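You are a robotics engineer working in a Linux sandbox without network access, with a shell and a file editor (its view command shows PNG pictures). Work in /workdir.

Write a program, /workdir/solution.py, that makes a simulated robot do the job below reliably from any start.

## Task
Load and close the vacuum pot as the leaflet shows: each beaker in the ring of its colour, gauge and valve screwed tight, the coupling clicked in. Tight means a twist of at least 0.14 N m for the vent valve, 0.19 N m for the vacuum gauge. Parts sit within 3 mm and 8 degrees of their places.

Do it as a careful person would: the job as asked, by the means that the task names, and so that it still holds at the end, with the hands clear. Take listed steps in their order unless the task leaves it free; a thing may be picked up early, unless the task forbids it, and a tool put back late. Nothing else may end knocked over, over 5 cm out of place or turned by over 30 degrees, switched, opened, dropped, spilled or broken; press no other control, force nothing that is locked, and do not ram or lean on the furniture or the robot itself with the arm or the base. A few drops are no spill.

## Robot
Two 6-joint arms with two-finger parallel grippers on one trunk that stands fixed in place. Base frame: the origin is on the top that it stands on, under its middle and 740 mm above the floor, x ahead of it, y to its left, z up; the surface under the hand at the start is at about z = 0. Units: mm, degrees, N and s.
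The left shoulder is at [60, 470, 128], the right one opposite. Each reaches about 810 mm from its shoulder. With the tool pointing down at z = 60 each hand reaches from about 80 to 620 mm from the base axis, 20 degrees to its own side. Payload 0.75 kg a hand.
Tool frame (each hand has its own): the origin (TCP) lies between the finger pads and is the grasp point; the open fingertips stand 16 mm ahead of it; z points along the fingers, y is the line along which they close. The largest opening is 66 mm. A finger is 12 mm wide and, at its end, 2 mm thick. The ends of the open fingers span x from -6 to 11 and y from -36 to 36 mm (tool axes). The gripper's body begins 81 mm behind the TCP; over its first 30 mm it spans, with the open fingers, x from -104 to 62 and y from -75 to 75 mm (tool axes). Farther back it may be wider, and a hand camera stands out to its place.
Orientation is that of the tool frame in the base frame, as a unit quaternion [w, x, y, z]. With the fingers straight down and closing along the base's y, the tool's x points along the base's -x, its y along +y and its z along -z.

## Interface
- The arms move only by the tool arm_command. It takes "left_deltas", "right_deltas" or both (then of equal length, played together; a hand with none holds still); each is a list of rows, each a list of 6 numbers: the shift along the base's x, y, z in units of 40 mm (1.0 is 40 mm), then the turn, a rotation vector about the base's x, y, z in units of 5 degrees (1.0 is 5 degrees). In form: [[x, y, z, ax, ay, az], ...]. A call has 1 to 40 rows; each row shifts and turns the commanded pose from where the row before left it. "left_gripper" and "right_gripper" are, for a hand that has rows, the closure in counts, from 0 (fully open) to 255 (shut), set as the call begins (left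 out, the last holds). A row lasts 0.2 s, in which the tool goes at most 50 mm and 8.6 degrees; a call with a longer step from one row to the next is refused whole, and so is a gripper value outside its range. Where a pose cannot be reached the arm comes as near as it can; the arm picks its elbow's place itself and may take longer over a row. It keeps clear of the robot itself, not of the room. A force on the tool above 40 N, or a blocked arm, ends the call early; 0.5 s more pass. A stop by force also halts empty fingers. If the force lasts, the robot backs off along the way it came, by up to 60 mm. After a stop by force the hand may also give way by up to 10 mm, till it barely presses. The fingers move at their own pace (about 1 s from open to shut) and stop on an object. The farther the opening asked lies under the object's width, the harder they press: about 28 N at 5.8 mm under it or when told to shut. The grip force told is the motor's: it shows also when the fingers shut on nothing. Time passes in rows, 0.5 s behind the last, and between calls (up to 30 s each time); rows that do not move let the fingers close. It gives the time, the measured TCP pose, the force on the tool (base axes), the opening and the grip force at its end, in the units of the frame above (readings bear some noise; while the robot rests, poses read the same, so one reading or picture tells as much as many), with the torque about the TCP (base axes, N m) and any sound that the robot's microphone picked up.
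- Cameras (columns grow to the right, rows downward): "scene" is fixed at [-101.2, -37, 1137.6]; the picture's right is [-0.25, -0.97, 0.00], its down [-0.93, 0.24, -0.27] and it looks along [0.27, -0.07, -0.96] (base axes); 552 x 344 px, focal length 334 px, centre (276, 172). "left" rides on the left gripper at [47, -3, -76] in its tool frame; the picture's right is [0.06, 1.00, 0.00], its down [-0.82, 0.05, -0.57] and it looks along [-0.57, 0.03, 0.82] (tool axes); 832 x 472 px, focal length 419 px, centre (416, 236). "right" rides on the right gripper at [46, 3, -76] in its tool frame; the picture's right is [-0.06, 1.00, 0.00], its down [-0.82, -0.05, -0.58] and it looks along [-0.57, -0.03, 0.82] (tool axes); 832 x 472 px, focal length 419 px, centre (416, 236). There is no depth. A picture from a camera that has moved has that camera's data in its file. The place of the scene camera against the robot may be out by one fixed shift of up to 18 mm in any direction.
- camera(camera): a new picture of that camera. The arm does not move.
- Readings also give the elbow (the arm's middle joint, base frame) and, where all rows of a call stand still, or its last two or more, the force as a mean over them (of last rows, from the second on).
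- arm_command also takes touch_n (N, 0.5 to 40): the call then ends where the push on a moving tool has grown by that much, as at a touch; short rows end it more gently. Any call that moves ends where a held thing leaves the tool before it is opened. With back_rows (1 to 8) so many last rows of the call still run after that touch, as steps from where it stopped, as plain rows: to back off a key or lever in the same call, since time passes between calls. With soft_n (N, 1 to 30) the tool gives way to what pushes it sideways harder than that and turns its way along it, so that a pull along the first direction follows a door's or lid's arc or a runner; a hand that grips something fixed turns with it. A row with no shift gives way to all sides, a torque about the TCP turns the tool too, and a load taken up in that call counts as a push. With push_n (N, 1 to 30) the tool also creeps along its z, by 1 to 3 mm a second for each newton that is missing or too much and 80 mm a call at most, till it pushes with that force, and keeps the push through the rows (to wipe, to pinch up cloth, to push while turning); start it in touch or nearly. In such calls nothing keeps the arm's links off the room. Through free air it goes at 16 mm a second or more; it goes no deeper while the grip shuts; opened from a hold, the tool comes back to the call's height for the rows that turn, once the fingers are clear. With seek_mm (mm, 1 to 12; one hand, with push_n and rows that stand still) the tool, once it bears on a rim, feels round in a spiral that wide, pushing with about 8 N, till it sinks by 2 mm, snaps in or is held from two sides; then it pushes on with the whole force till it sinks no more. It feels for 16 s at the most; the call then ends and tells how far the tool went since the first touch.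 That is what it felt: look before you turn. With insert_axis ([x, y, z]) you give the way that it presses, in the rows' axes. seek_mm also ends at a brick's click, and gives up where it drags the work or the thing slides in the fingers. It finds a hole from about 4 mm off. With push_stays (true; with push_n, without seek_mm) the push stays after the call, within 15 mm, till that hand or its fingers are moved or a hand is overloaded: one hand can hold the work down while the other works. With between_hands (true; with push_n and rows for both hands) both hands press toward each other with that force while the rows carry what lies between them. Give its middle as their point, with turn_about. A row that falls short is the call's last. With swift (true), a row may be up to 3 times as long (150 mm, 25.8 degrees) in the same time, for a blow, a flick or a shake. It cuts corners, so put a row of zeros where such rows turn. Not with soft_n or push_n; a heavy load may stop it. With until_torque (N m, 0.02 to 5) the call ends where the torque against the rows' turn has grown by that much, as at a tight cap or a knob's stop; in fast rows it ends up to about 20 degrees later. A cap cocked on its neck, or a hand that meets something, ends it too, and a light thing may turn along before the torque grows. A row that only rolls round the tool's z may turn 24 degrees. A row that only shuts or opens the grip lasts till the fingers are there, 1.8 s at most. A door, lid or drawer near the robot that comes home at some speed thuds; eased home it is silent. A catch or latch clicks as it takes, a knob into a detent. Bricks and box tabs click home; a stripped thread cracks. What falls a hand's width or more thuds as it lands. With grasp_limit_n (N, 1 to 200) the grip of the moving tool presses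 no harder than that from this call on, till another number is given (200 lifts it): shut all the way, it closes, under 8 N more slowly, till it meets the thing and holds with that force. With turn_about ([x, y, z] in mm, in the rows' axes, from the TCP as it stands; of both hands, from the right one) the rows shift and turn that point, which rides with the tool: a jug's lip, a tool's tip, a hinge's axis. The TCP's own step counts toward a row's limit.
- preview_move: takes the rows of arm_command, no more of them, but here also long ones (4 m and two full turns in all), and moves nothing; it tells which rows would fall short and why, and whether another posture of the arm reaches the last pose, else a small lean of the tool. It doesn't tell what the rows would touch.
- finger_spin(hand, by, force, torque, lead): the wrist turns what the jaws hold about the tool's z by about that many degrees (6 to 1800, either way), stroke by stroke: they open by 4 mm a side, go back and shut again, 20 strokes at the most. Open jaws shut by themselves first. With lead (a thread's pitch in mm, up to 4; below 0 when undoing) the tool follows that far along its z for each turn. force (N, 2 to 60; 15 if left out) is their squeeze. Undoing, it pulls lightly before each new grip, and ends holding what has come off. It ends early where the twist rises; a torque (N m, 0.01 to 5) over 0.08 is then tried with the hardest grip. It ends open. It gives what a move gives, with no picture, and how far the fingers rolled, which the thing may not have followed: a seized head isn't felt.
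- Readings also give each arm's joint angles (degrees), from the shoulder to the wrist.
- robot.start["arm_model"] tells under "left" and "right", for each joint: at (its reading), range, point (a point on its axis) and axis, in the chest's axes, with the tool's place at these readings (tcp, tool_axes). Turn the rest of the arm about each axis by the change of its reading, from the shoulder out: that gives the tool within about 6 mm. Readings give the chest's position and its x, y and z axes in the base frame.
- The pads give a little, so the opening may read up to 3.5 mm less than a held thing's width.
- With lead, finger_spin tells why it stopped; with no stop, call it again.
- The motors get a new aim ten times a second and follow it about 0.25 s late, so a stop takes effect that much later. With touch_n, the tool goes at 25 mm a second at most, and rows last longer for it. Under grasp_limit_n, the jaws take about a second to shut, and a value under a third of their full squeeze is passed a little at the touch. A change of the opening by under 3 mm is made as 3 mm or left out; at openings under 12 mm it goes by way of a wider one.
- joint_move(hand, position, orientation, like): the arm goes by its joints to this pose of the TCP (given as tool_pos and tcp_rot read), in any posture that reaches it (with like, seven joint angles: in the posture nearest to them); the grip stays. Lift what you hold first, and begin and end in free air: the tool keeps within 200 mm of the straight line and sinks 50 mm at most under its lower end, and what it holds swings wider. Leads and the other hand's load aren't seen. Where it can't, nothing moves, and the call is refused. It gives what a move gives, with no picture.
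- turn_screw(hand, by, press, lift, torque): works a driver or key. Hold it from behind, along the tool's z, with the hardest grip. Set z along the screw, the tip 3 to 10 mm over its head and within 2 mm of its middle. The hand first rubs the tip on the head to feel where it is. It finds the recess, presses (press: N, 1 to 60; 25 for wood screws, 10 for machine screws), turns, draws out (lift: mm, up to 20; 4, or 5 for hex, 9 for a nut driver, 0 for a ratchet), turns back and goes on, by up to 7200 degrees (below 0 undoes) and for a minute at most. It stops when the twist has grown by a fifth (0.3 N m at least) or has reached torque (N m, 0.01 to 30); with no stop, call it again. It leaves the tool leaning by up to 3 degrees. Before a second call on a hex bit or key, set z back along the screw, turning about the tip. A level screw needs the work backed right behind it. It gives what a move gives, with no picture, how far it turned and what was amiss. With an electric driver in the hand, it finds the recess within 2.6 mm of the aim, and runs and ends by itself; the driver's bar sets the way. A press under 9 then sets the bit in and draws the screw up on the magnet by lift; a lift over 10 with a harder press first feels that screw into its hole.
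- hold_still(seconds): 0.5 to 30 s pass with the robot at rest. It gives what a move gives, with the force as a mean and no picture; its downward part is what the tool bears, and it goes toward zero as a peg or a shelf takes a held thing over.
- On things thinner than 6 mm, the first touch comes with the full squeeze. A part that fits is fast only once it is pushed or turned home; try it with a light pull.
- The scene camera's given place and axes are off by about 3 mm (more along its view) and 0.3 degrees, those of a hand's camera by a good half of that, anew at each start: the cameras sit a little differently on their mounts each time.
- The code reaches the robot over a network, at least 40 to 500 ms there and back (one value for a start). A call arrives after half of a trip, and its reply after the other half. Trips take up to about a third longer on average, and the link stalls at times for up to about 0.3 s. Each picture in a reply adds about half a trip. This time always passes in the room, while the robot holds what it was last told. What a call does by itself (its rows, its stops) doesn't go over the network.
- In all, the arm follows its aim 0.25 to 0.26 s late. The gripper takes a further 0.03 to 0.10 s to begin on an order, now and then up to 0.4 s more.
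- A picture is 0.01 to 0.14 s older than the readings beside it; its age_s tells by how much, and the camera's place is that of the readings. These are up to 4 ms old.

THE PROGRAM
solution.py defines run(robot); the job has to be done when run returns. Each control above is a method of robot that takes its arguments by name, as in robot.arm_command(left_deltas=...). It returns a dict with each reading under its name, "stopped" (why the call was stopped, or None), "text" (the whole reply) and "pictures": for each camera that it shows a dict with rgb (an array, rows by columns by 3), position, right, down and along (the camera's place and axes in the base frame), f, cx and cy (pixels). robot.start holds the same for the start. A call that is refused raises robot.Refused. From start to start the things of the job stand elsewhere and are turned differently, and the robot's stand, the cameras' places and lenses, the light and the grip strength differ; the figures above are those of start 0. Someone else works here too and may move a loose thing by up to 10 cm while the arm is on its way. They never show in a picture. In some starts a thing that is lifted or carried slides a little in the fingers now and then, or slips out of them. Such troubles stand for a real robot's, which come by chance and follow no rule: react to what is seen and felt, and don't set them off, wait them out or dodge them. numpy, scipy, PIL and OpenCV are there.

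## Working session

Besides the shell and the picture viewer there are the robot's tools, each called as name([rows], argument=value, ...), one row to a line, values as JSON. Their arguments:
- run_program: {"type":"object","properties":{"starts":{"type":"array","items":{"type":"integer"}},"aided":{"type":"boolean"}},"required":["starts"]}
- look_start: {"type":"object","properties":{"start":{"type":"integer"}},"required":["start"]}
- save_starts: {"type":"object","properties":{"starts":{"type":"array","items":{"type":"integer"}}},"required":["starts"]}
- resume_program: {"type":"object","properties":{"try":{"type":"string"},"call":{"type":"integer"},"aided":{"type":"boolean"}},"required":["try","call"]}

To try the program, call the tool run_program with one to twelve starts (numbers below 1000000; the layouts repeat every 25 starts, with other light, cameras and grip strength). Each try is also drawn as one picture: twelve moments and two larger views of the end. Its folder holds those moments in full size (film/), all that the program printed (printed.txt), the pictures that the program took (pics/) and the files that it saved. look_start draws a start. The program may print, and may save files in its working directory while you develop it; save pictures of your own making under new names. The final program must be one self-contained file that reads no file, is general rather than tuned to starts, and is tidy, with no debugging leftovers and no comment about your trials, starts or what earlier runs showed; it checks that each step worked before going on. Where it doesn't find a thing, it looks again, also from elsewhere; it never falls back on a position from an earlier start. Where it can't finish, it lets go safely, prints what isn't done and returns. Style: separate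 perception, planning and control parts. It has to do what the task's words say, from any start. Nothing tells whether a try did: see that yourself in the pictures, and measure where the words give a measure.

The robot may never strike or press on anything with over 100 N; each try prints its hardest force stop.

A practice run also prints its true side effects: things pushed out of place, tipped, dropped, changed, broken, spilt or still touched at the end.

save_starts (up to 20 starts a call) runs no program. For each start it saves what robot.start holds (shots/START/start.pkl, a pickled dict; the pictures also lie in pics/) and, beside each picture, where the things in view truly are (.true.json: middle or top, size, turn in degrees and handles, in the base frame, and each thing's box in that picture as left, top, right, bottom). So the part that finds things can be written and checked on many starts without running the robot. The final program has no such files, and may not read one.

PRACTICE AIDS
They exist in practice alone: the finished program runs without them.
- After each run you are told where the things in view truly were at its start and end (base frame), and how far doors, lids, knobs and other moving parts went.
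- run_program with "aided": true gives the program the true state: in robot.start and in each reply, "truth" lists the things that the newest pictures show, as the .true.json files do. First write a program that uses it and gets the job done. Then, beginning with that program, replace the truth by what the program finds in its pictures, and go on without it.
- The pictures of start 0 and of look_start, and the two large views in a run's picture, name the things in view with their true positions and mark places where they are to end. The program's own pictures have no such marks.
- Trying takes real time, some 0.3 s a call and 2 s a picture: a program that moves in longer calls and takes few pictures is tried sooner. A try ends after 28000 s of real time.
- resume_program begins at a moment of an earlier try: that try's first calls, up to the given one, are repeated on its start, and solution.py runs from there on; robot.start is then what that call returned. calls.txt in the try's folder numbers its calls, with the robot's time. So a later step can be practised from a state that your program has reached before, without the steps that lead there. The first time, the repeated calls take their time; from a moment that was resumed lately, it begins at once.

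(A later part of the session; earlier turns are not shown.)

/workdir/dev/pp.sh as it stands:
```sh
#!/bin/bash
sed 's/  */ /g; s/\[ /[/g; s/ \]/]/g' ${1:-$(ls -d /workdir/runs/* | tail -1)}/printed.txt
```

resume_program(try="018_start12", call=385, aided=true)

```text
start 12: the program ran to its end; ended at 705 s after 87 calls; force stops 0; side effects: none; picture: runs/019_start12/film.png
truly, at the start (base frame, mm): vacuum pot middle [180.0, -20.0, 37.0], turned -90.0 degrees; beaker carrier middle [72.0, 187.0, 37.0], turned -90.0 degrees; red resin beaker middle [236.0, -311.0, 34.0], turned -90.0 degrees; red resin beaker middle [236.0, -239.0, 34.0], turned -90.0 degrees; grey resin beaker middle [164.0, -239.0, 34.0], turned -90.0 degrees; white resin beaker middle [164.0, -311.0, 34.0], turned -90.0 degrees; sealing ring middle [200.0, -275.0, 14.0], turned -90.0 degrees; acrylic lid middle [210.0, 305.0, 30.0], turned -90.0 degrees; vacuum gauge middle [35.0, -265.0, 36.0], turned -90.0 degrees; vent valve middle [35.0, -190.0, 36.0], turned -90.0 degrees; hose coupling middle [35.0, -340.0, 37.0], turned -90.0 degrees; beaker board middle [150.0, -275.0, 13.0], turned -90.0 degrees; vacuum lid board middle [150.0, 255.0, 4.0], turned -90.0 degrees
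truly, at the end (base frame, mm): vacuum pot middle [180.0, -20.0, 37.0], turned -90.0 degrees; beaker carrier middle [180.0, -20.0, 37.0], turned -90.0 degrees; red resin beaker middle [151.0, -52.0, 38.0], turned -180.0 degrees; red resin beaker middle [210.0, 11.0, 38.0], turned -89.0 degrees; grey resin beaker middle [211.0, -50.0, 38.0], turned 92.0 degrees; white resin beaker middle [149.0, 11.0, 38.0], turned 0.0 degrees; sealing ring middle [180.0, -21.0, 75.0], turned -85.0 degrees; acrylic lid middle [180.0, -21.0, 90.0], turned -92.0 degrees; vacuum gauge middle [180.0, -21.0, 123.0], turned 46.0 degrees; vent valve middle [246.0, 49.0, 11.0], turned -165.0 degrees; hose coupling middle [35.0, -341.0, 37.0], turned -90.0 degrees; vacuum lid board middle [150.0, 255.0, 4.0], turned -90.0 degrees; vacuum pot leaflet middle [430.0, -40.0, 133.0], turned -89.0 degrees; beaker board middle [150.0, -276.0, 13.0], turned -90.0 degrees
f [ 5.4 17.7  9.1] 0.06 w 0.0 22.8 671.0 
r tight [180.7  37.  129.7] e  q5 150.6 lag [-0.1   0.62 -0.51  0.03  0.5   0.41] f [-0.9 -2.5 -2.1] 0.04 w 0.0 22.6 672.0 
r tight [181.   36.6 129.7] e  q5 151.5 lag [-0.09  0.61 -0.5   0.15  0.39  0.21] f [1.8 6.  1.9] 0.01 w 0.0 22.7 672.9 
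r tight [181.1  36.5 129.7] e  q5 151.8 lag [-0.09  0.63 -0.51  0.15  0.4   0.58] f [2.3 9.  5.1] 0.03 w 0.0 23.7 673.9 
r tight [180.9  36.6 129.7] e  q5 152.6 lag [-0.11  0.63 -0.51  0.16  0.4   0.54] f [2.3 9.3 4.5] 0.04 w 0.0 22.8 674.8 
r tight [180.8  36.4 129.7] e  q5 153.4 lag [-0.08  0.67 -0.59  0.05  0.44  0.42] f [2.2 9.3 4.2] 0.06 w 0.0 23.3 675.8 
r tight [180.6  36.5 129.7] e  q5 154.0 lag [-0.09  0.67 -0.58  0.03  0.44  0.48] f [-0.6 -0.7  0.7] 0.05 w 0.0 23.0 676.7 
r tight [181.2  36.4 129.6] e  q5 154.9 lag [-0.07  0.68 -0.63  0.15  0.5   0.29] f [-1.7 -6.8 -1.9] 0.0 w 0.0 23.1 677.6 
r tight [180.9  36.6 129.8] e  q5 155.4 lag [-0.08  0.64 -0.53  0.09  0.43  0.54] f [ 0.9 -0.5  0.9] 0.03 w 0.0 23.1 678.6 
r tight [180.7  36.7 129.7] e  q5 156.2 lag [-0.07  0.65 -0.56 -0.02  0.48  0.44] f [-0.9 -4.3 -1.3] 0.04 w 0.0 23.4 679.5 
r tight [181.3  36.6 129.8] e  q5 157.1 lag [-0.07  0.66 -0.55  0.15  0.49  0.21] f [ 0.4 -2.1  0.8] 0.02 w 0.0 23.2 680.5 
r tight [181.   36.7 129.8] e  q5 157.4 lag [-0.09  0.66 -0.55  0.12  0.5   0.62] f [ 3.  10.   3.8] 0.08 w 0.0 23.2 681.5 
r tight [180.8  36.7 129.7] e  q5 158.1 lag [-0.08  0.68 -0.61  0.04  0.54  0.59] f [2.7 9.  3.3] 0.07 w 0.0 23.5 682.4 
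r tight [180.7  36.7 129.5] e  q5 158.8 lag [-0.06  0.66 -0.61 -0.04  0.52  0.59] f [ 3.4 12.1  5.7] 0.07 w 0.0 23.4 683.3 
r tight [180.7  36.7 129.5] e  q5 159.6 lag [-0.09  0.69 -0.66  0.03  0.58  0.48] f [2.5 6.7 2.5] 0.02 w 0.0 23.7 684.3 
r tight [180.6  36.7 129.5] e  q5 160.3 lag [-0.1   0.69 -0.67  0.03  0.58  0.51] f [ 2.9 12.9  5.5] 0.04 w 0.0 22.9 685.2 
r tight [180.4  36.6 129.4] e  q5 161.1 lag [-0.12  0.71 -0.71  0.03  0.6   0.41] f [0.8 6.5 3. ] 0.02 w 0.0 23.2 686.2 
r tight [180.4  36.6 129.4] e  q5 161.3 lag [-0.13  0.71 -0.71  0.06  0.59  0.91] f [ 2.9 11.7  5.8] 0.06 w 0.0 23.0 687.2 
r tight [180.4  36.7 129.4] e  q5 162.5 lag [-0.09  0.71 -0.71 -0.06  0.61  0.4 ] f [-0.2  0.5  0.4] 0.03 w 0.0 23.1 688.1 
r tight [181.   36.6 129.5] e  q5 163.4 lag [-0.09  0.71 -0.7   0.12  0.62  0.2 ] f [-0.3 -5.6 -2.5] 0.09 w 0.0 23.1 689.0 
  TRUE acrylic lid [180.0, -21.0, 90.0] -92.0 0 [68.0, 112.0]
  TRUE vent valve [246.0, 49.0, 11.0] -165.0 71 [-12.0, 34.0]
```

```bash
cd /workdir && dev/pp.sh | cut -c1-330 | head -60
```

```text
None
r [182. 39.2 144.2] e q5 -150.1 lag [0.11 2.21 -4.88 -0.51 4.88 0.67] f [-3.8 -16.7 8.6] -0.02 w 23.3 33.1 540.2 ['the right tool went since the first touch: [-0.7, -0.3, -5.0]']
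 TRUE acrylic lid [180.0, -21.0, 90.0] -92.0 0 [68.0, 112.0]
stopped in row 3 (right hand): the torque grew by the amount asked; the commanded pose is now the measured one
r [183.7 41.2 144.1] e q5 -144.4 lag [0.25 2.04 -4.64 -0.53 5.31 -5.02] f [-1. -2.3 -1.5] -0.02 w 23.3 33.6 542.5 ['stopped in row 3 (right hand): the torque grew by the amount asked; the commanded pose is now the measured one']
 TRUE acrylic lid [180.0, -21.0, 90.0] -92.0 0 [68.0, 112.0]
 TRUE vent valve [246.0, 49.0, 11.0] -165.0 71 [-12.0, 34.0]
r rebase [182.4 39.1 148.8] e q5 -144.7 lag [-0.02 1.24 -0.45 -0.04 0.3 0.05] f [-5.5 -19. -6.1] -0.01 w 38.2 0.1 545.8 
r back [182.5 38.7 148.9] e [0.5 -0.3 1.4 0.4 -0. 0.1] q5 -149.6 lag [0.2 1.4 -0.88 -0.27 0.74 -0.02] f [-4.8 -20.1 -6.3] -0.02 w 38.2 0.1 547.0 
r press [182.9 38.9 142.6] e [0.9 -0.1 -4.9 0.3 -0.1 0.1] q5 -149.6 lag [0. -0.17 -0.03 0.09 0.25 0.01] f [1.8 11. 2.6] 0.01 w 0.0 0.0 550.0 
r roll 329 [182.7 38.5 143.8] e [0.7 -0.5 -3.7 0.3 -0.1 60.8] q5 149.6 lag [0.02 -0.11 0.32 0.02 -0.21 0.8] f [-0.9 -1.9 -1.9] 0.0 w 0.0 0.0 553.5 
 TRUE acrylic lid [180.0, -21.0, 90.0] -92.0 0 [68.0, 112.0]
 TRUE vent valve [246.0, 49.0, 11.0] -165.0 71 [-12.0, 34.0]
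r back [182. 38.9 146.7] e [-0. -0.1 0.4 -0.1 -0.1 0.3] q5 -149.7 lag [0.05 1. 0.4 0. 0.07 -0.08] f [-0.5 -5.3 -0.9] -0.02 w 36.0 0.1 568.9 
r press [182.3 39.5 143.5] e [0.3 0.5 -2.8 0.1 -0.1 0.3] q5 -149.7 lag [0.01 -0.03 0.45 0.01 -0.08 -0.02] f [2.1 9.6 2.9] 0.0 w 3.1 0.0 571.2 
r roll 628 [182.3 38.8 139.1] e [0.3 -0.2 -7.2 -0.2 -0.1 61.2] q5 149.4 lag [0.02 0.01 -0.23 0.05 0.37 0.94] f [2.5 10.3 2.2] 0.03 w 0.0 26.0 575.1 
 TRUE acrylic lid [180.0, -21.0, 90.0] -92.0 0 [68.0, 112.0]
 TRUE vent valve [246.0, 49.0, 11.0] -165.0 71 [-12.0, 34.0]
r back [182. 39.2 146.1] e [0. 0.2 1.1 0.1 -0.2 -0.] q5 -149.4 lag [-0.02 0.1 -0.35 0.22 0.22 -0.24] f [0.7 4.8 1.5] -0.02 w 36.0 0.1 589.6 
r press [182.4 38.8 141.9] e [0.4 -0.2 -3.1 -0. -0.2 0.4] q5 -149.8 lag [0.01 0. 0.17 0.09 -0.16 0.4] f [3.7 15.3 5.7] -0.01 w 2.0 0.1 591.8 
r roll 927 [182.3 38.7 138.3] e [0.3 -0.3 -6.7 -0.1 -0.2 60.9] q5 149.7 lag [0.03 0.04 -0.35 0.04 0.32 0.9] f [1.1 3.8 -1.2] 0.02 w 0.0 26.1 595.8 
 TRUE acrylic lid [180.0, -21.0, 90.0] -92.0 0 [68.0, 112.0]
 TRUE vent valve [246.0, 49.0, 11.0] -165.0 71 [-12.0, 34.0]
r back [182. 39.1 141.7] e [0. 0.1 -2. -0.2 -0.1 0.1] q5 -149.5 lag [-0.02 1.07 -0.53 0.43 0.31 0.34] f [2.5 9.7 6.2] 0.05 w 36.0 0.1 613.5 
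r press [182. 37.6 137.] e [-0. -1.4 -6.8 -0.6 -0.1 0.1] q5 -149.5 lag [-0.01 0.05 0.16 0.12 -0.25 0.] f [3.2 12.8 3.7] 0.0 w 0.2 0.0 615.9 
r roll 1226 [181.8 38. 133.5] e [-0.2 -1. -10.2 -0.4 0.3 61.1] q5 149.5 lag [0.02 0.07 -0.29 -0.06 0.3 1.04] f [1.3 7.5 1.6] 0.04 w 0.2 0.1 619.9 
 TRUE acrylic lid [180.0, -21.0, 90.0] -92.0 0 [68.0, 112.0]
 TRUE vent valve [246.0, 49.0, 11.0] -165.0 71 [-12.0, 34.0]
r back [181.7 39. 141.6] e [-0.3 -0. -0.9 0.2 -0.3 -0.5] q5 -148.8 lag [-0.11 -0.4 0.1 0.47 0.14 0.1] f [5.1 15.7 3.4] 0.03 w 36.0 0.0 638.0 
r press [181.9 37.4 135.2] e [-0.1 -1.6 -7.3 -0.2 -0.4 -0.5] q5 -148.8 lag [-0. 0.06 -0.19 0.17 0.06 0.] f [4.9 13.9 4.] -0.01 w 2.6 0.0 640.4 
r roll 1525 [181.8 36.4 132.4] e [-0.2 -2.6 -10.1 -0.6 -0.1 60.5] q5 150.2 lag [0.01 0.11 -0.57 0.17 0.18 0.95] f [0.3 3.8 -0.8] 0.02 w 0.0 25.7 644.4 
 TRUE acrylic lid [180.0, -21.0, 90.0] -92.0 0 [68.0, 112.0]
 TRUE vent valve [246.0, 49.0, 11.0] -165.0 71 [-12.0, 34.0]
r back [181.9 38.5 141.1] e [-0.1 -0.5 -0.2 -0.1 -0.1 0.2] q5 -149.6 lag [-0.11 0.94 -0.73 0.2 0.26 -0.01] f [-5. -16.6 -5.6] -0.04 w 36.0 0.1 660.3 
r press [182.4 37.9 138.8] e [0.4 -1.1 -2.5 -0.3 -0.2 0.4] q5 -149.8 lag [0. 0. 0.5 0.15 -0.41 0.18] f [3.2 14.5 5.] 0.0 w 8.2 0.0 662.6 
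r roll 1825 [181.9 37.9 134.9] e [-0.1 -1.1 -6.3 -0.2 0.1 61.] q5 149.5 lag [0.02 0.02 -0.03 -0.04 0.11 0.87] f [2.3 12.2 3.7] -0.02 w 0.3 0.0 666.1 
 TRUE acrylic lid [180.0, -21.0, 90.0] -92.0 0 [68.0, 112.0]
 TRUE vent valve [246.0, 49.0, 11.0] -165.0 71 [-12.0, 34.0]
r press [181.4 37. 129.6] e [-0.6 -2. -11.6 0.1 -0.1 61.2] q5 149.3 lag [-0. 0.52 -0.35 -0.01 0.38 0.29] f [4.2 16.3 7.2] -0.03 w 0.0 24.2 670.1 
r tight [181.3 36.9 129.5] e q5 149.8 lag [-0.07 0.58 -0.46 0.15 0.46 0.55] f [5.4 17.7 9.1] 0.06 w 0.0 22.8 671.0 
r tight [180.7 37. 129.7] e q5 150.6 lag [-0.1 0.62 -0.51 0.03 0.5 0.41] f [-0.9 -2.5 -2.1] 0.04 w 0.0 22.6 672.0 
r tight [181. 36.6 129.7] e q5 151.5 lag [-0.09 0.61 -0.5 0.15 0.39 0.21] f [1.8 6. 1.9] 0.01 w 0.0 22.7 672.9 
r tight [181.1 36.5 129.7] e q5 151.8 lag [-0.09 0.63 -0.51 0.15 0.4 0.58] f [2.3 9. 5.1] 0.03 w 0.0 23.7 673.9 
r tight [180.9 36.6 129.7] e q5 152.6 lag [-0.11 0.63 -0.51 0.16 0.4 0.54] f [2.3 9.3 4.5] 0.04 w 0.0 22.8 674.8 
r tight [180.8 36.4 129.7] e q5 153.4 lag [-0.08 0.67 -0.59 0.05 0.44 0.42] f [2.2 9.3 4.2] 0.06 w 0.0 23.3 675.8 
r tight [180.6 36.5 129.7] e q5 154.0 lag [-0.09 0.67 -0.58 0.03 0.44 0.48] f [-0.6 -0.7 0.7] 0.05 w 0.0 23.0 676.7 
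r tight [181.2 36.4 129.6] e q5 154.9 lag [-0.07 0.68 -0.63 0.15 0.5 0.29] f [-1.7 -6.8 -1.9] 0.0 w 0.0 23.1 677.6 
r tight [180.9 36.6 129.8] e q5 155.4 lag [-0.08 0.64 -0.53 0.09 0.43 0.54] f [0.9 -0.5 0.9] 0.03 w 0.0 23.1 678.6 
r tight [180.7 36.7 129.7] e q5 156.2 lag [-0.07 0.65 -0.56 -0.02 0.48 0.44] f [-0.9 -4.3 -1.3] 0.04 w 0.0 23.4 679.5 
r tight [181.3 36.6 129.8] e q5 157.1 lag [-0.07 0.66 -0.55 0.15 0.49 0.21] f [0.4 -2.1 0.8] 0.02 w 0.0 23.2 680.5 
r tight [181. 36.7 129.8] e q5 157.4 lag [-0.09 0.66 -0.55 0.12 0.5 0.62] f [3. 10. 3.8] 0.08 w 0.0 23.2 681.5 
r tight [180.8 36.7 129.7] e q5 158.1 lag [-0.08 0.68 -0.61 0.04 0.54 0.59] f [2.7 9. 3.3] 0.07 w 0.0 23.5 682.4 
r tight [180.7 36.7 129.5] e q5 158.8 lag [-0.06 0.66 -0.61 -0.04 0.52 0.59] f [3.4 12.1 5.7] 0.07 w 0.0 23.4 683.3 
r tight [180.7 36.7 129.5] e q5 159.6 lag [-0.09 0.69 -0.66 0.03 0.58 0.48] f [2.5 6.7 2.5] 0.02 w 0.0 23.7 684.3 
r tight [180.6 36.7 129.5] e q5 160.3 lag [-0.1 0.69 -0.67 0.03 0.58 0.51] f [2.9 12.9 5.5] 0.04 w 0.0 22.9 685.2 
r tight [180.4 36.6 129.4] e q5 161.1 lag [-0.12 0.71 -0.71 0.03 0.6 0.41] f [0.8 6.5 3.] 0.02 w 0.0 23.2 686.2 
r tight [180.4 36.6 129.4] e q5 161.3 lag [-0.13 0.71 -0.71 0.06 0.59 0.91] f [2.9 11.7 5.8] 0.06 w 0.0 23.0 687.2 
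r tight [180.4 36.7 129.4] e q5 162.5 lag [-0.09 0.71 -0.71 -0.06 0.61 0.4] f [-0.2 0.5 0.4] 0.03 w 0.0 23.1 688.1 
r tight [181. 36.6 129.5] e q5 163.4 lag [-0.09 0.71 -0.7 0.12 0.62 0.2] f [-0.3 -5.6 -2.5] 0.09 w 0.0 23.1 689.0 
 TRUE acrylic lid [180.0, -21.0, 90.0] -92.0 0 [68.0, 112.0]
```

```bash
cd /workdir; ls; ls src dev runs
```

```text
dev
pics
runs
shots
solution.py
src
start0
dev:
an1.py
an10.py
an11.py
an12.py
an13.py
an14.py
an15.py
an2.py
an3.py
an4.py
an5.py
an6.py
an7.py
an8.py
an9.py
ba.py
base.py
ctl.py
dims.pkl
e1.py
e10.py
e11.py
e12.py
e13.py
e2.py
e3.py
e4.py
e5.py
e6.py
e7.py
e8.py
e9.py
kin.py
mask_left.npy
mask_right.npy
mos.py
plot.py
poses12.pkl
pp.sh
tools.py
vis.py

runs:
002_start1
004_start0
005_start12
006_start12
007_start12
008_start12
009_start12
010_start12
011_start12
012_start12
013_start12
014_start12
015_start12
016_start12
017_start12
018_start12
019_start12

src:
10_geometry.py
30_control.py
```

```bash
cd /workdir; cat src/10_geometry.py; cat src/30_control.py
```

```text
"""Load and close the vacuum pot.

The program has four parts:

* geometry:   rigid motions and the kinematics of the two arms,
* perception: models of the things, fitted to the hand cameras' pictures together
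              with the errors of the arms, so that the robot calibrates itself as it looks,
* control:    moving a soft, sticking arm to where it is meant to be,
* planning:   the leaflet's steps, each one checked and if need be done again.

Units are mm, degrees, N and s. Poses are 4 x 4 matrices in the base frame.
"""
import itertools

import cv2
import numpy as np
from scipy.spatial.transform import Rotation


class Setback(Exception):
    """A step did not go as planned."""


# --------------------------------------------------------------------------------------
# Geometry
# --------------------------------------------------------------------------------------

SIDES = ("left", "right")
MIRROR = {"left": -1.0, "right": 1.0}
UPPER_ARM = np.array([59.5, 0.0, 300.0])
FOREARM = 300.0
WRIST_TO_TCP = 199.8
TOOL_DOWN = np.diag([-1.0, 1.0, -1.0])


def turn(vector):
    """Rotation matrix of a rotation vector in degrees."""
    return cv2.Rodrigues(np.radians(np.asarray(vector, float)))[0]


def turn_vector(rotation):
    """Rotation vector, in degrees, of a rotation matrix."""
    return np.degrees(Rotation.from_matrix(rotation).as_rotvec())


def about_y(angle):
    return turn([0, angle, 0])


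def about_z(angle):
    return turn([0, 0, angle])


def pose(position, rotation=None):
    result = np.eye(4)
    result[:3, 3] = position
    if rotation is not None:
        result[:3, :3] = rotation
    return result


def inverse(motion):
    return pose(-motion[:3, :3].T @ motion[:3, 3], motion[:3, :3].T)


def apply(motion, points):
    return np.asarray(points, float) @ motion[:3, :3].T + motion[:3, 3]


def shifted(motion, shift):
    return pose(motion[:3, 3] + shift, motion[:3, :3])


def at_height(motion, z):
    return shifted(motion, [0, 0, z - motion[2, 3]])


def wrap(angle):
    return (angle + 180.0) % 360.0 - 180.0


def bearing(vector):
    return float(np.degrees(np.arctan2(vector[1], vector[0])))


def direction(angle):
    return about_z(angle)[:, 0]


def yaw_of(motion):
    return bearing(motion[:3, 0])


def tilt_of(motion):
    return float(np.degrees(np.arccos(np.clip(abs(motion[2, 2]), 0, 1))))


def tool_pose(position, heading, pitch=0.0):
    """Fingers down, the camera looking towards `heading`; `pitch` lifts the fingers that way."""
    return pose(position, about_z(heading) @ about_y(-pitch) @ TOOL_DOWN)


def heading_of(tool):
    return bearing(np.cross(tool[:3, 1], [0, 0, 1]))


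def shoulder(side):
    return np.array([60.0, -470.0 * MIRROR[side], 128.0])


def azimuth(side, position):
    """Bearing of a place from the arm's shoulder."""
    return bearing(np.asarray(position)[:2] - shoulder(side)[:2])


def forward(side, joints):
    """Nominal TCP pose, and a point on each joint's axis with the axis itself."""
    sign = MIRROR[side]
    point, frame = shoulder(side), np.eye(3)
    links = (np.zeros(3), UPPER_ARM, [0, 0, FOREARM], np.zeros(3), np.zeros(3), [0, 0, WRIST_TO_TCP])
    points, axes = [], []
    for angle, rolls, link in zip(joints, (1, 0, 0, 1, 0, 1), links):
        axis = np.array([0.0, 0.0, sign] if rolls else [0.0, 1.0, 0.0])
        points.append(point)
        axes.append(frame @ axis)
        frame = frame @ turn(axis * angle)
        point = point + frame @ link
    return pose(point, frame), np.array(points), np.array(axes)


def jacobian(side, joints, point):
    """Shift of `point` (mm) and turn of the tool (degrees) for one degree of each joint."""
    _, points, axes = forward(side, joints)
    return np.vstack([np.radians(np.cross(axes, point - points)).T, axes.T])


def solve_joints(side, tool):
    """Joint angles (elbow up) of a nominal TCP pose."""
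    sign = MIRROR[side]
    wrist = tool[:3, 3] - WRIST_TO_TCP * tool[:3, 2] - shoulder(side)
    reach, upper = np.hypot(wrist[0], wrist[1]), np.linalg.norm(UPPER_ARM)
    crank = np.degrees(np.arctan2(UPPER_ARM[0], UPPER_ARM[2]))
    cosine = (wrist @ wrist - upper ** 2 - FOREARM ** 2) / (2 * upper * FOREARM)
    bend = np.arccos(np.clip(cosine, -1, 1))
    lean = np.arctan2(reach, wrist[2]) - np.arctan2(FOREARM * np.sin(bend), upper + FOREARM * np.cos(bend))
    waist, lift, elbow = bearing(wrist), np.degrees(lean) - crank, np.degrees(bend) + crank
    rest = (about_z(waist) @ about_y(lift + elbow)).T @ tool[:3, :3]
    return np.array([sign * waist, lift, elbow, sign * bearing(rest[:2, 2]),
                     np.degrees(np.arccos(np.clip(rest[2, 2], -1, 1))),
                     sign * bearing([-rest[2, 0], rest[2, 1]])])


def within_range(joints):
    """Whether the joints keep a margin from their stops and from the stretched arm."""
    return bool(np.all(joints > [-170, -100, 22, -120, 8, -170]) and np.all(joints < [170, 67, 172, 120, 123, 170]))


def pose_error(actual, wanted, point=(0, 0, 0)):
    """Shift of a point of the tool, and turn, that lead from `actual` to `wanted`."""
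    return np.r_[apply(wanted, point) - apply(actual, point), turn_vector(wanted[:3, :3] @ actual[:3, :3].T)]


class Calibration:
    """How an arm and its camera differ from their readings.

    The 17 errors are: joint offsets (6), shift (3) and tilt (2) of the arm's foot,
    shift (3) and turn (3) of the camera on its mount.
    """

    SPREAD = np.r_[0.8, 0.8, 0.8, 2.0, 2.0, 2.0, 5.0, 5.0, 3.0, 0.25, 0.25, [1.2] * 3, [0.15] * 3]

    def __init__(self, side, mount):
        self.side = side
        self.mount = mount
        self.errors = np.zeros(len(self.SPREAD))

    def _foot(self):
        centre = shoulder(self.side) * [1, 1, 0]
        tilt = turn([self.errors[9], self.errors[10], 0])
        return pose(centre - tilt @ centre + self.errors[6:9], tilt)

    def tool(self, joints):
        return self._foot() @ forward(self.side, joints + self.errors[:6])[0]

    def joints(self, tool):
        return solve_joints(self.side, inverse(self._foot()) @ tool) - self.errors[:6]

    def camera_in_tool(self):
        return pose(self.mount[:3, 3] + self.errors[11:14], turn(self.errors[14:17]) @ self.mount[:3, :3])

    def camera(self, joints):
        return self.tool(joints) @ self.camera_in_tool()


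# --------------------------------------------------------------------------------------
# Control
# --------------------------------------------------------------------------------------

FULL_OPENING = 66.0
FIRM = 200.0


def read_joints(reply, side):
    """The six joint angles, refined by the more finely told TCP pose."""
    told = np.delete(np.array(reply[side + "_joint angles"], float), 2)
    w, x, y, z = reply[side + "_tcp_rot"]
    tool = pose(reply[side + "_tool_pos"], Rotation.from_quat([x, y, z, w]).as_matrix())
    nominal = forward(side, told)[0]
    weights = 1 / np.array([0.1, 0.1, 0.1, 0.06, 0.06, 0.06])
    slopes = weights[:, None] * jacobian(side, told, nominal[:3, 3])
    misfit = weights * pose_error(nominal, tool)
    return told + np.linalg.solve(slopes.T @ slopes + np.eye(6) / 0.04 ** 2, slopes.T @ misfit)


class Arm:
    """One arm, steered in true coordinates.

    Each joint sags under gravity and sticks within a dead band round its aim. The arm's
    aim is therefore set ahead of the wanted angles by the expected lag.
    """

    JUMP = np.array([0.08, 0.15, 0.12, 0.12, 0.13, 0.12])

    def __init__(self, robot, calibration):
        self.robot = robot
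        self.side = calibration.side
        self.calibration = calibration
        self.load = 0.0
        self.bias = np.zeros(6)
        self._read(robot.start)
        self.aim = self.joints + self._lag(self.joints)[0]
        self.drive = np.zeros(6)

    @property
    def tool(self):
        return self.calibration.tool(self.joints)

    def _read(self, reply):
        self.joints = read_joints(reply, self.side)
        self.force = np.array(reply[self.side + "_ft_force"], float)
        self.twist = float(reply[self.side + "_ft_torque"][2])
        self.opening = float(reply[self.side + "_gripper_width"])
        self.squeeze = float(reply[self.side + "_finger_force"])
        self.report = reply["text"]

    def _lag(self, joints):
        """Middle and half width of each joint's dead band."""
        tool, points, axes = forward(self.side, joints)
        masses = ((1, 0.79, 0.25 * points[1] + 0.75 * points[2]), (2, 0.74, 0.37 * points[2] + 0.63 * points[3]),
                  (5, 0.8, apply(tool, [15, 0, -115])), (5, self.load, tool[:3, 3]))
        lift, elbow = (sum(np.cross(centre - points[j], [0, 0, -9.81e-3 * mass]) @ axes[j]
                           for link, mass, centre in masses if link >= j) for j in (1, 2))
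        middle = np.array([0, -0.185 * lift, -0.1 * elbow, 0, 0, 0]) + self.bias
        return middle, np.array([0.16, 0.55 + 0.055 * abs(lift), 0.42, 0.18, 0.22, 0.18])

    def _send(self, aims, opening=None, row_turn=8.3, **options):
        """Play the joint aims as rows; returns why the robot stopped, if it did."""
        rows = []
        last = forward(self.side, self.aim)[0]
        for aim in aims:
            following = forward(self.side, aim)[0]
            step = pose_error(last, following)
            parts = int(max(np.linalg.norm(step[:3]) / 48, np.linalg.norm(step[3:]) / row_turn)) + 1
            rows += [(step / parts / [40, 40, 40, 5, 5, 5]).tolist()] * parts
            last = following
        if opening is not None:
            options[self.side + "_gripper"] = int(round(255 * (1 - np.clip(opening / FULL_OPENING, 0, 1))))
        for first in range(0, len(rows), 40):
            reply = self.robot.arm_command(**{self.side + "_deltas": rows[first:first + 40]}, **options)
            self._read(reply)
            if reply["stopped"]:
                self.aim, self.drive = self.joints.copy(), np.zeros(6)
                return reply["stopped"]
        self.aim = np.array(aims[-1])
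        return None

    def _follow(self, path, free=True):
        """Lead the joints along a path, allowing for sag and dead bands."""
        start, start_lag, start_drive = self.joints, self.aim - self.joints, self.drive
        start_middle = self._lag(start)[0]
        reached, drive, travel, aims = start.copy(), start_drive.copy(), np.zeros(6), []
        for joints in path:
            moving = np.abs(joints - reached) > 0.03
            drive[moving] = np.sign(joints - reached)[moving]
            travel[moving] += np.abs(joints - reached)[moving]
            reached[moving] = joints[moving]
            middle, half = self._lag(joints)
            near = start_lag + middle - start_middle + 0.7 * half * (drive - start_drive)
            share = 1 - np.exp(-(travel / 0.6) ** 2)
            aims.append(reached + share * (middle + drive * half) + (1 - share) * near)
        stopped = self._send(aims)
        if stopped:
            raise Setback(f"the {self.side} arm was stopped: {stopped}")
        stuck = (np.abs(self.joints - start) < 0.04) & (travel > 0.04)
        self.drive = drive * np.where(stuck, 0.7, 1.0)
        if free:
            self.bias[1:3] += (0.15 * share * np.clip(reached - self.joints, -0.6, 0.6))[1:3]
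        if np.abs(self.joints - reached).max() > 6:
            raise Setback(f"the {self.side} arm did not get where it was sent")

    def reaches(self, goal):
        return within_range(self.calibration.joints(goal))

    def move(self, goal, speed=35.0, free=True):
        """Go to a pose in a straight line, easing in and out; `speed` is in mm a row."""
        if not self.reaches(goal):
            raise Setback(f"the {self.side} arm cannot reach {np.round(goal[:3, 3])}")
        start, swing = self.tool[:3, 3], self.calibration.joints(goal) - self.joints
        rows = int(1.5 * max(np.linalg.norm(goal[:3, 3] - start), np.abs(swing).max() * 4.5) / speed) + 1
        phase = np.arange(1, rows + 1) / rows
        path = [self.calibration.joints(pose(start + (goal[:3, 3] - start) * part,
                                             self.calibration.tool(self.joints + swing * part)[:3, :3]))
                for part in phase ** 2 * (3 - 2 * phase)]
        self._follow(path, free)

    def nudge(self, goal, slack, point=(0, 0, 0), free=True):
        """A small move made with as few joints as will do, since each joint that moves adds its own jump.

        `slack` is what may be off: sideways and in height (mm), in tilt and in heading (degrees).
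        """
        weights = 1 / np.array(slack, float)[[0, 0, 1, 2, 2, 3]]
        error = weights * pose_error(self.tool, goal, point)
        place = apply(forward(self.side, self.joints)[0], point)
        slopes = weights[:, None] * jacobian(self.side, self.joints, place)
        scatter = (self.JUMP * np.linalg.norm(slopes, axis=0)) ** 2
        options = []
        for used in itertools.product((0.0, 1.0), repeat=6):
            step = np.linalg.lstsq(slopes * used, error, rcond=None)[0]
            if np.abs(step).max() > 0.03:
                options.append((np.sum((error - slopes @ step) ** 2) + scatter @ used, step))
        if options:
            self._follow([self.joints + min(options, key=lambda option: option[0])[1]], free)

    def is_at(self, goal, slack, point=(0, 0, 0)):
        error = pose_error(self.tool, goal, point)
        sizes = np.hypot(*error[:2]), abs(error[2]), np.hypot(*error[3:5]), abs(error[5])
        return bool(np.all(np.less(sizes, slack)))

    def settle(self, goal, slack, point=(0, 0, 0), tries=10):
        for _ in range(tries):
            if self.is_at(goal, slack, point):
                return
            self.nudge(goal, slack, point)

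    def grip(self, opening, limit=FIRM, rows=1):
        """Set the fingers. The aim goes to the middle of the dead bands, where the arm neither pushes nor moves."""
        stopped = self._send([self.joints + self._lag(self.joints)[0]] * rows, opening, grasp_limit_n=limit)
        self.drive = np.zeros(6)
        if stopped:
            raise Setback(f"the {self.side} hand was stopped: {stopped}")

    def roll(self, angle, step=22.0, sink=0.0, **options):
        """Roll the wrist clockwise, as seen from above, while the aim sinks by `sink`."""
        rows = int(abs(angle) / step) + 1
        lowered = solve_joints(self.side, shifted(forward(self.side, self.aim)[0], [0, 0, -sink]))
        change = np.r_[(lowered - self.aim)[:5], angle * MIRROR[self.side]]
        aims = [self.aim + change * (row + 1) / rows for row in range(rows)]
        self.drive[5] = np.sign(change[5])
        return self._send(aims, row_turn=23.5, **options)
```

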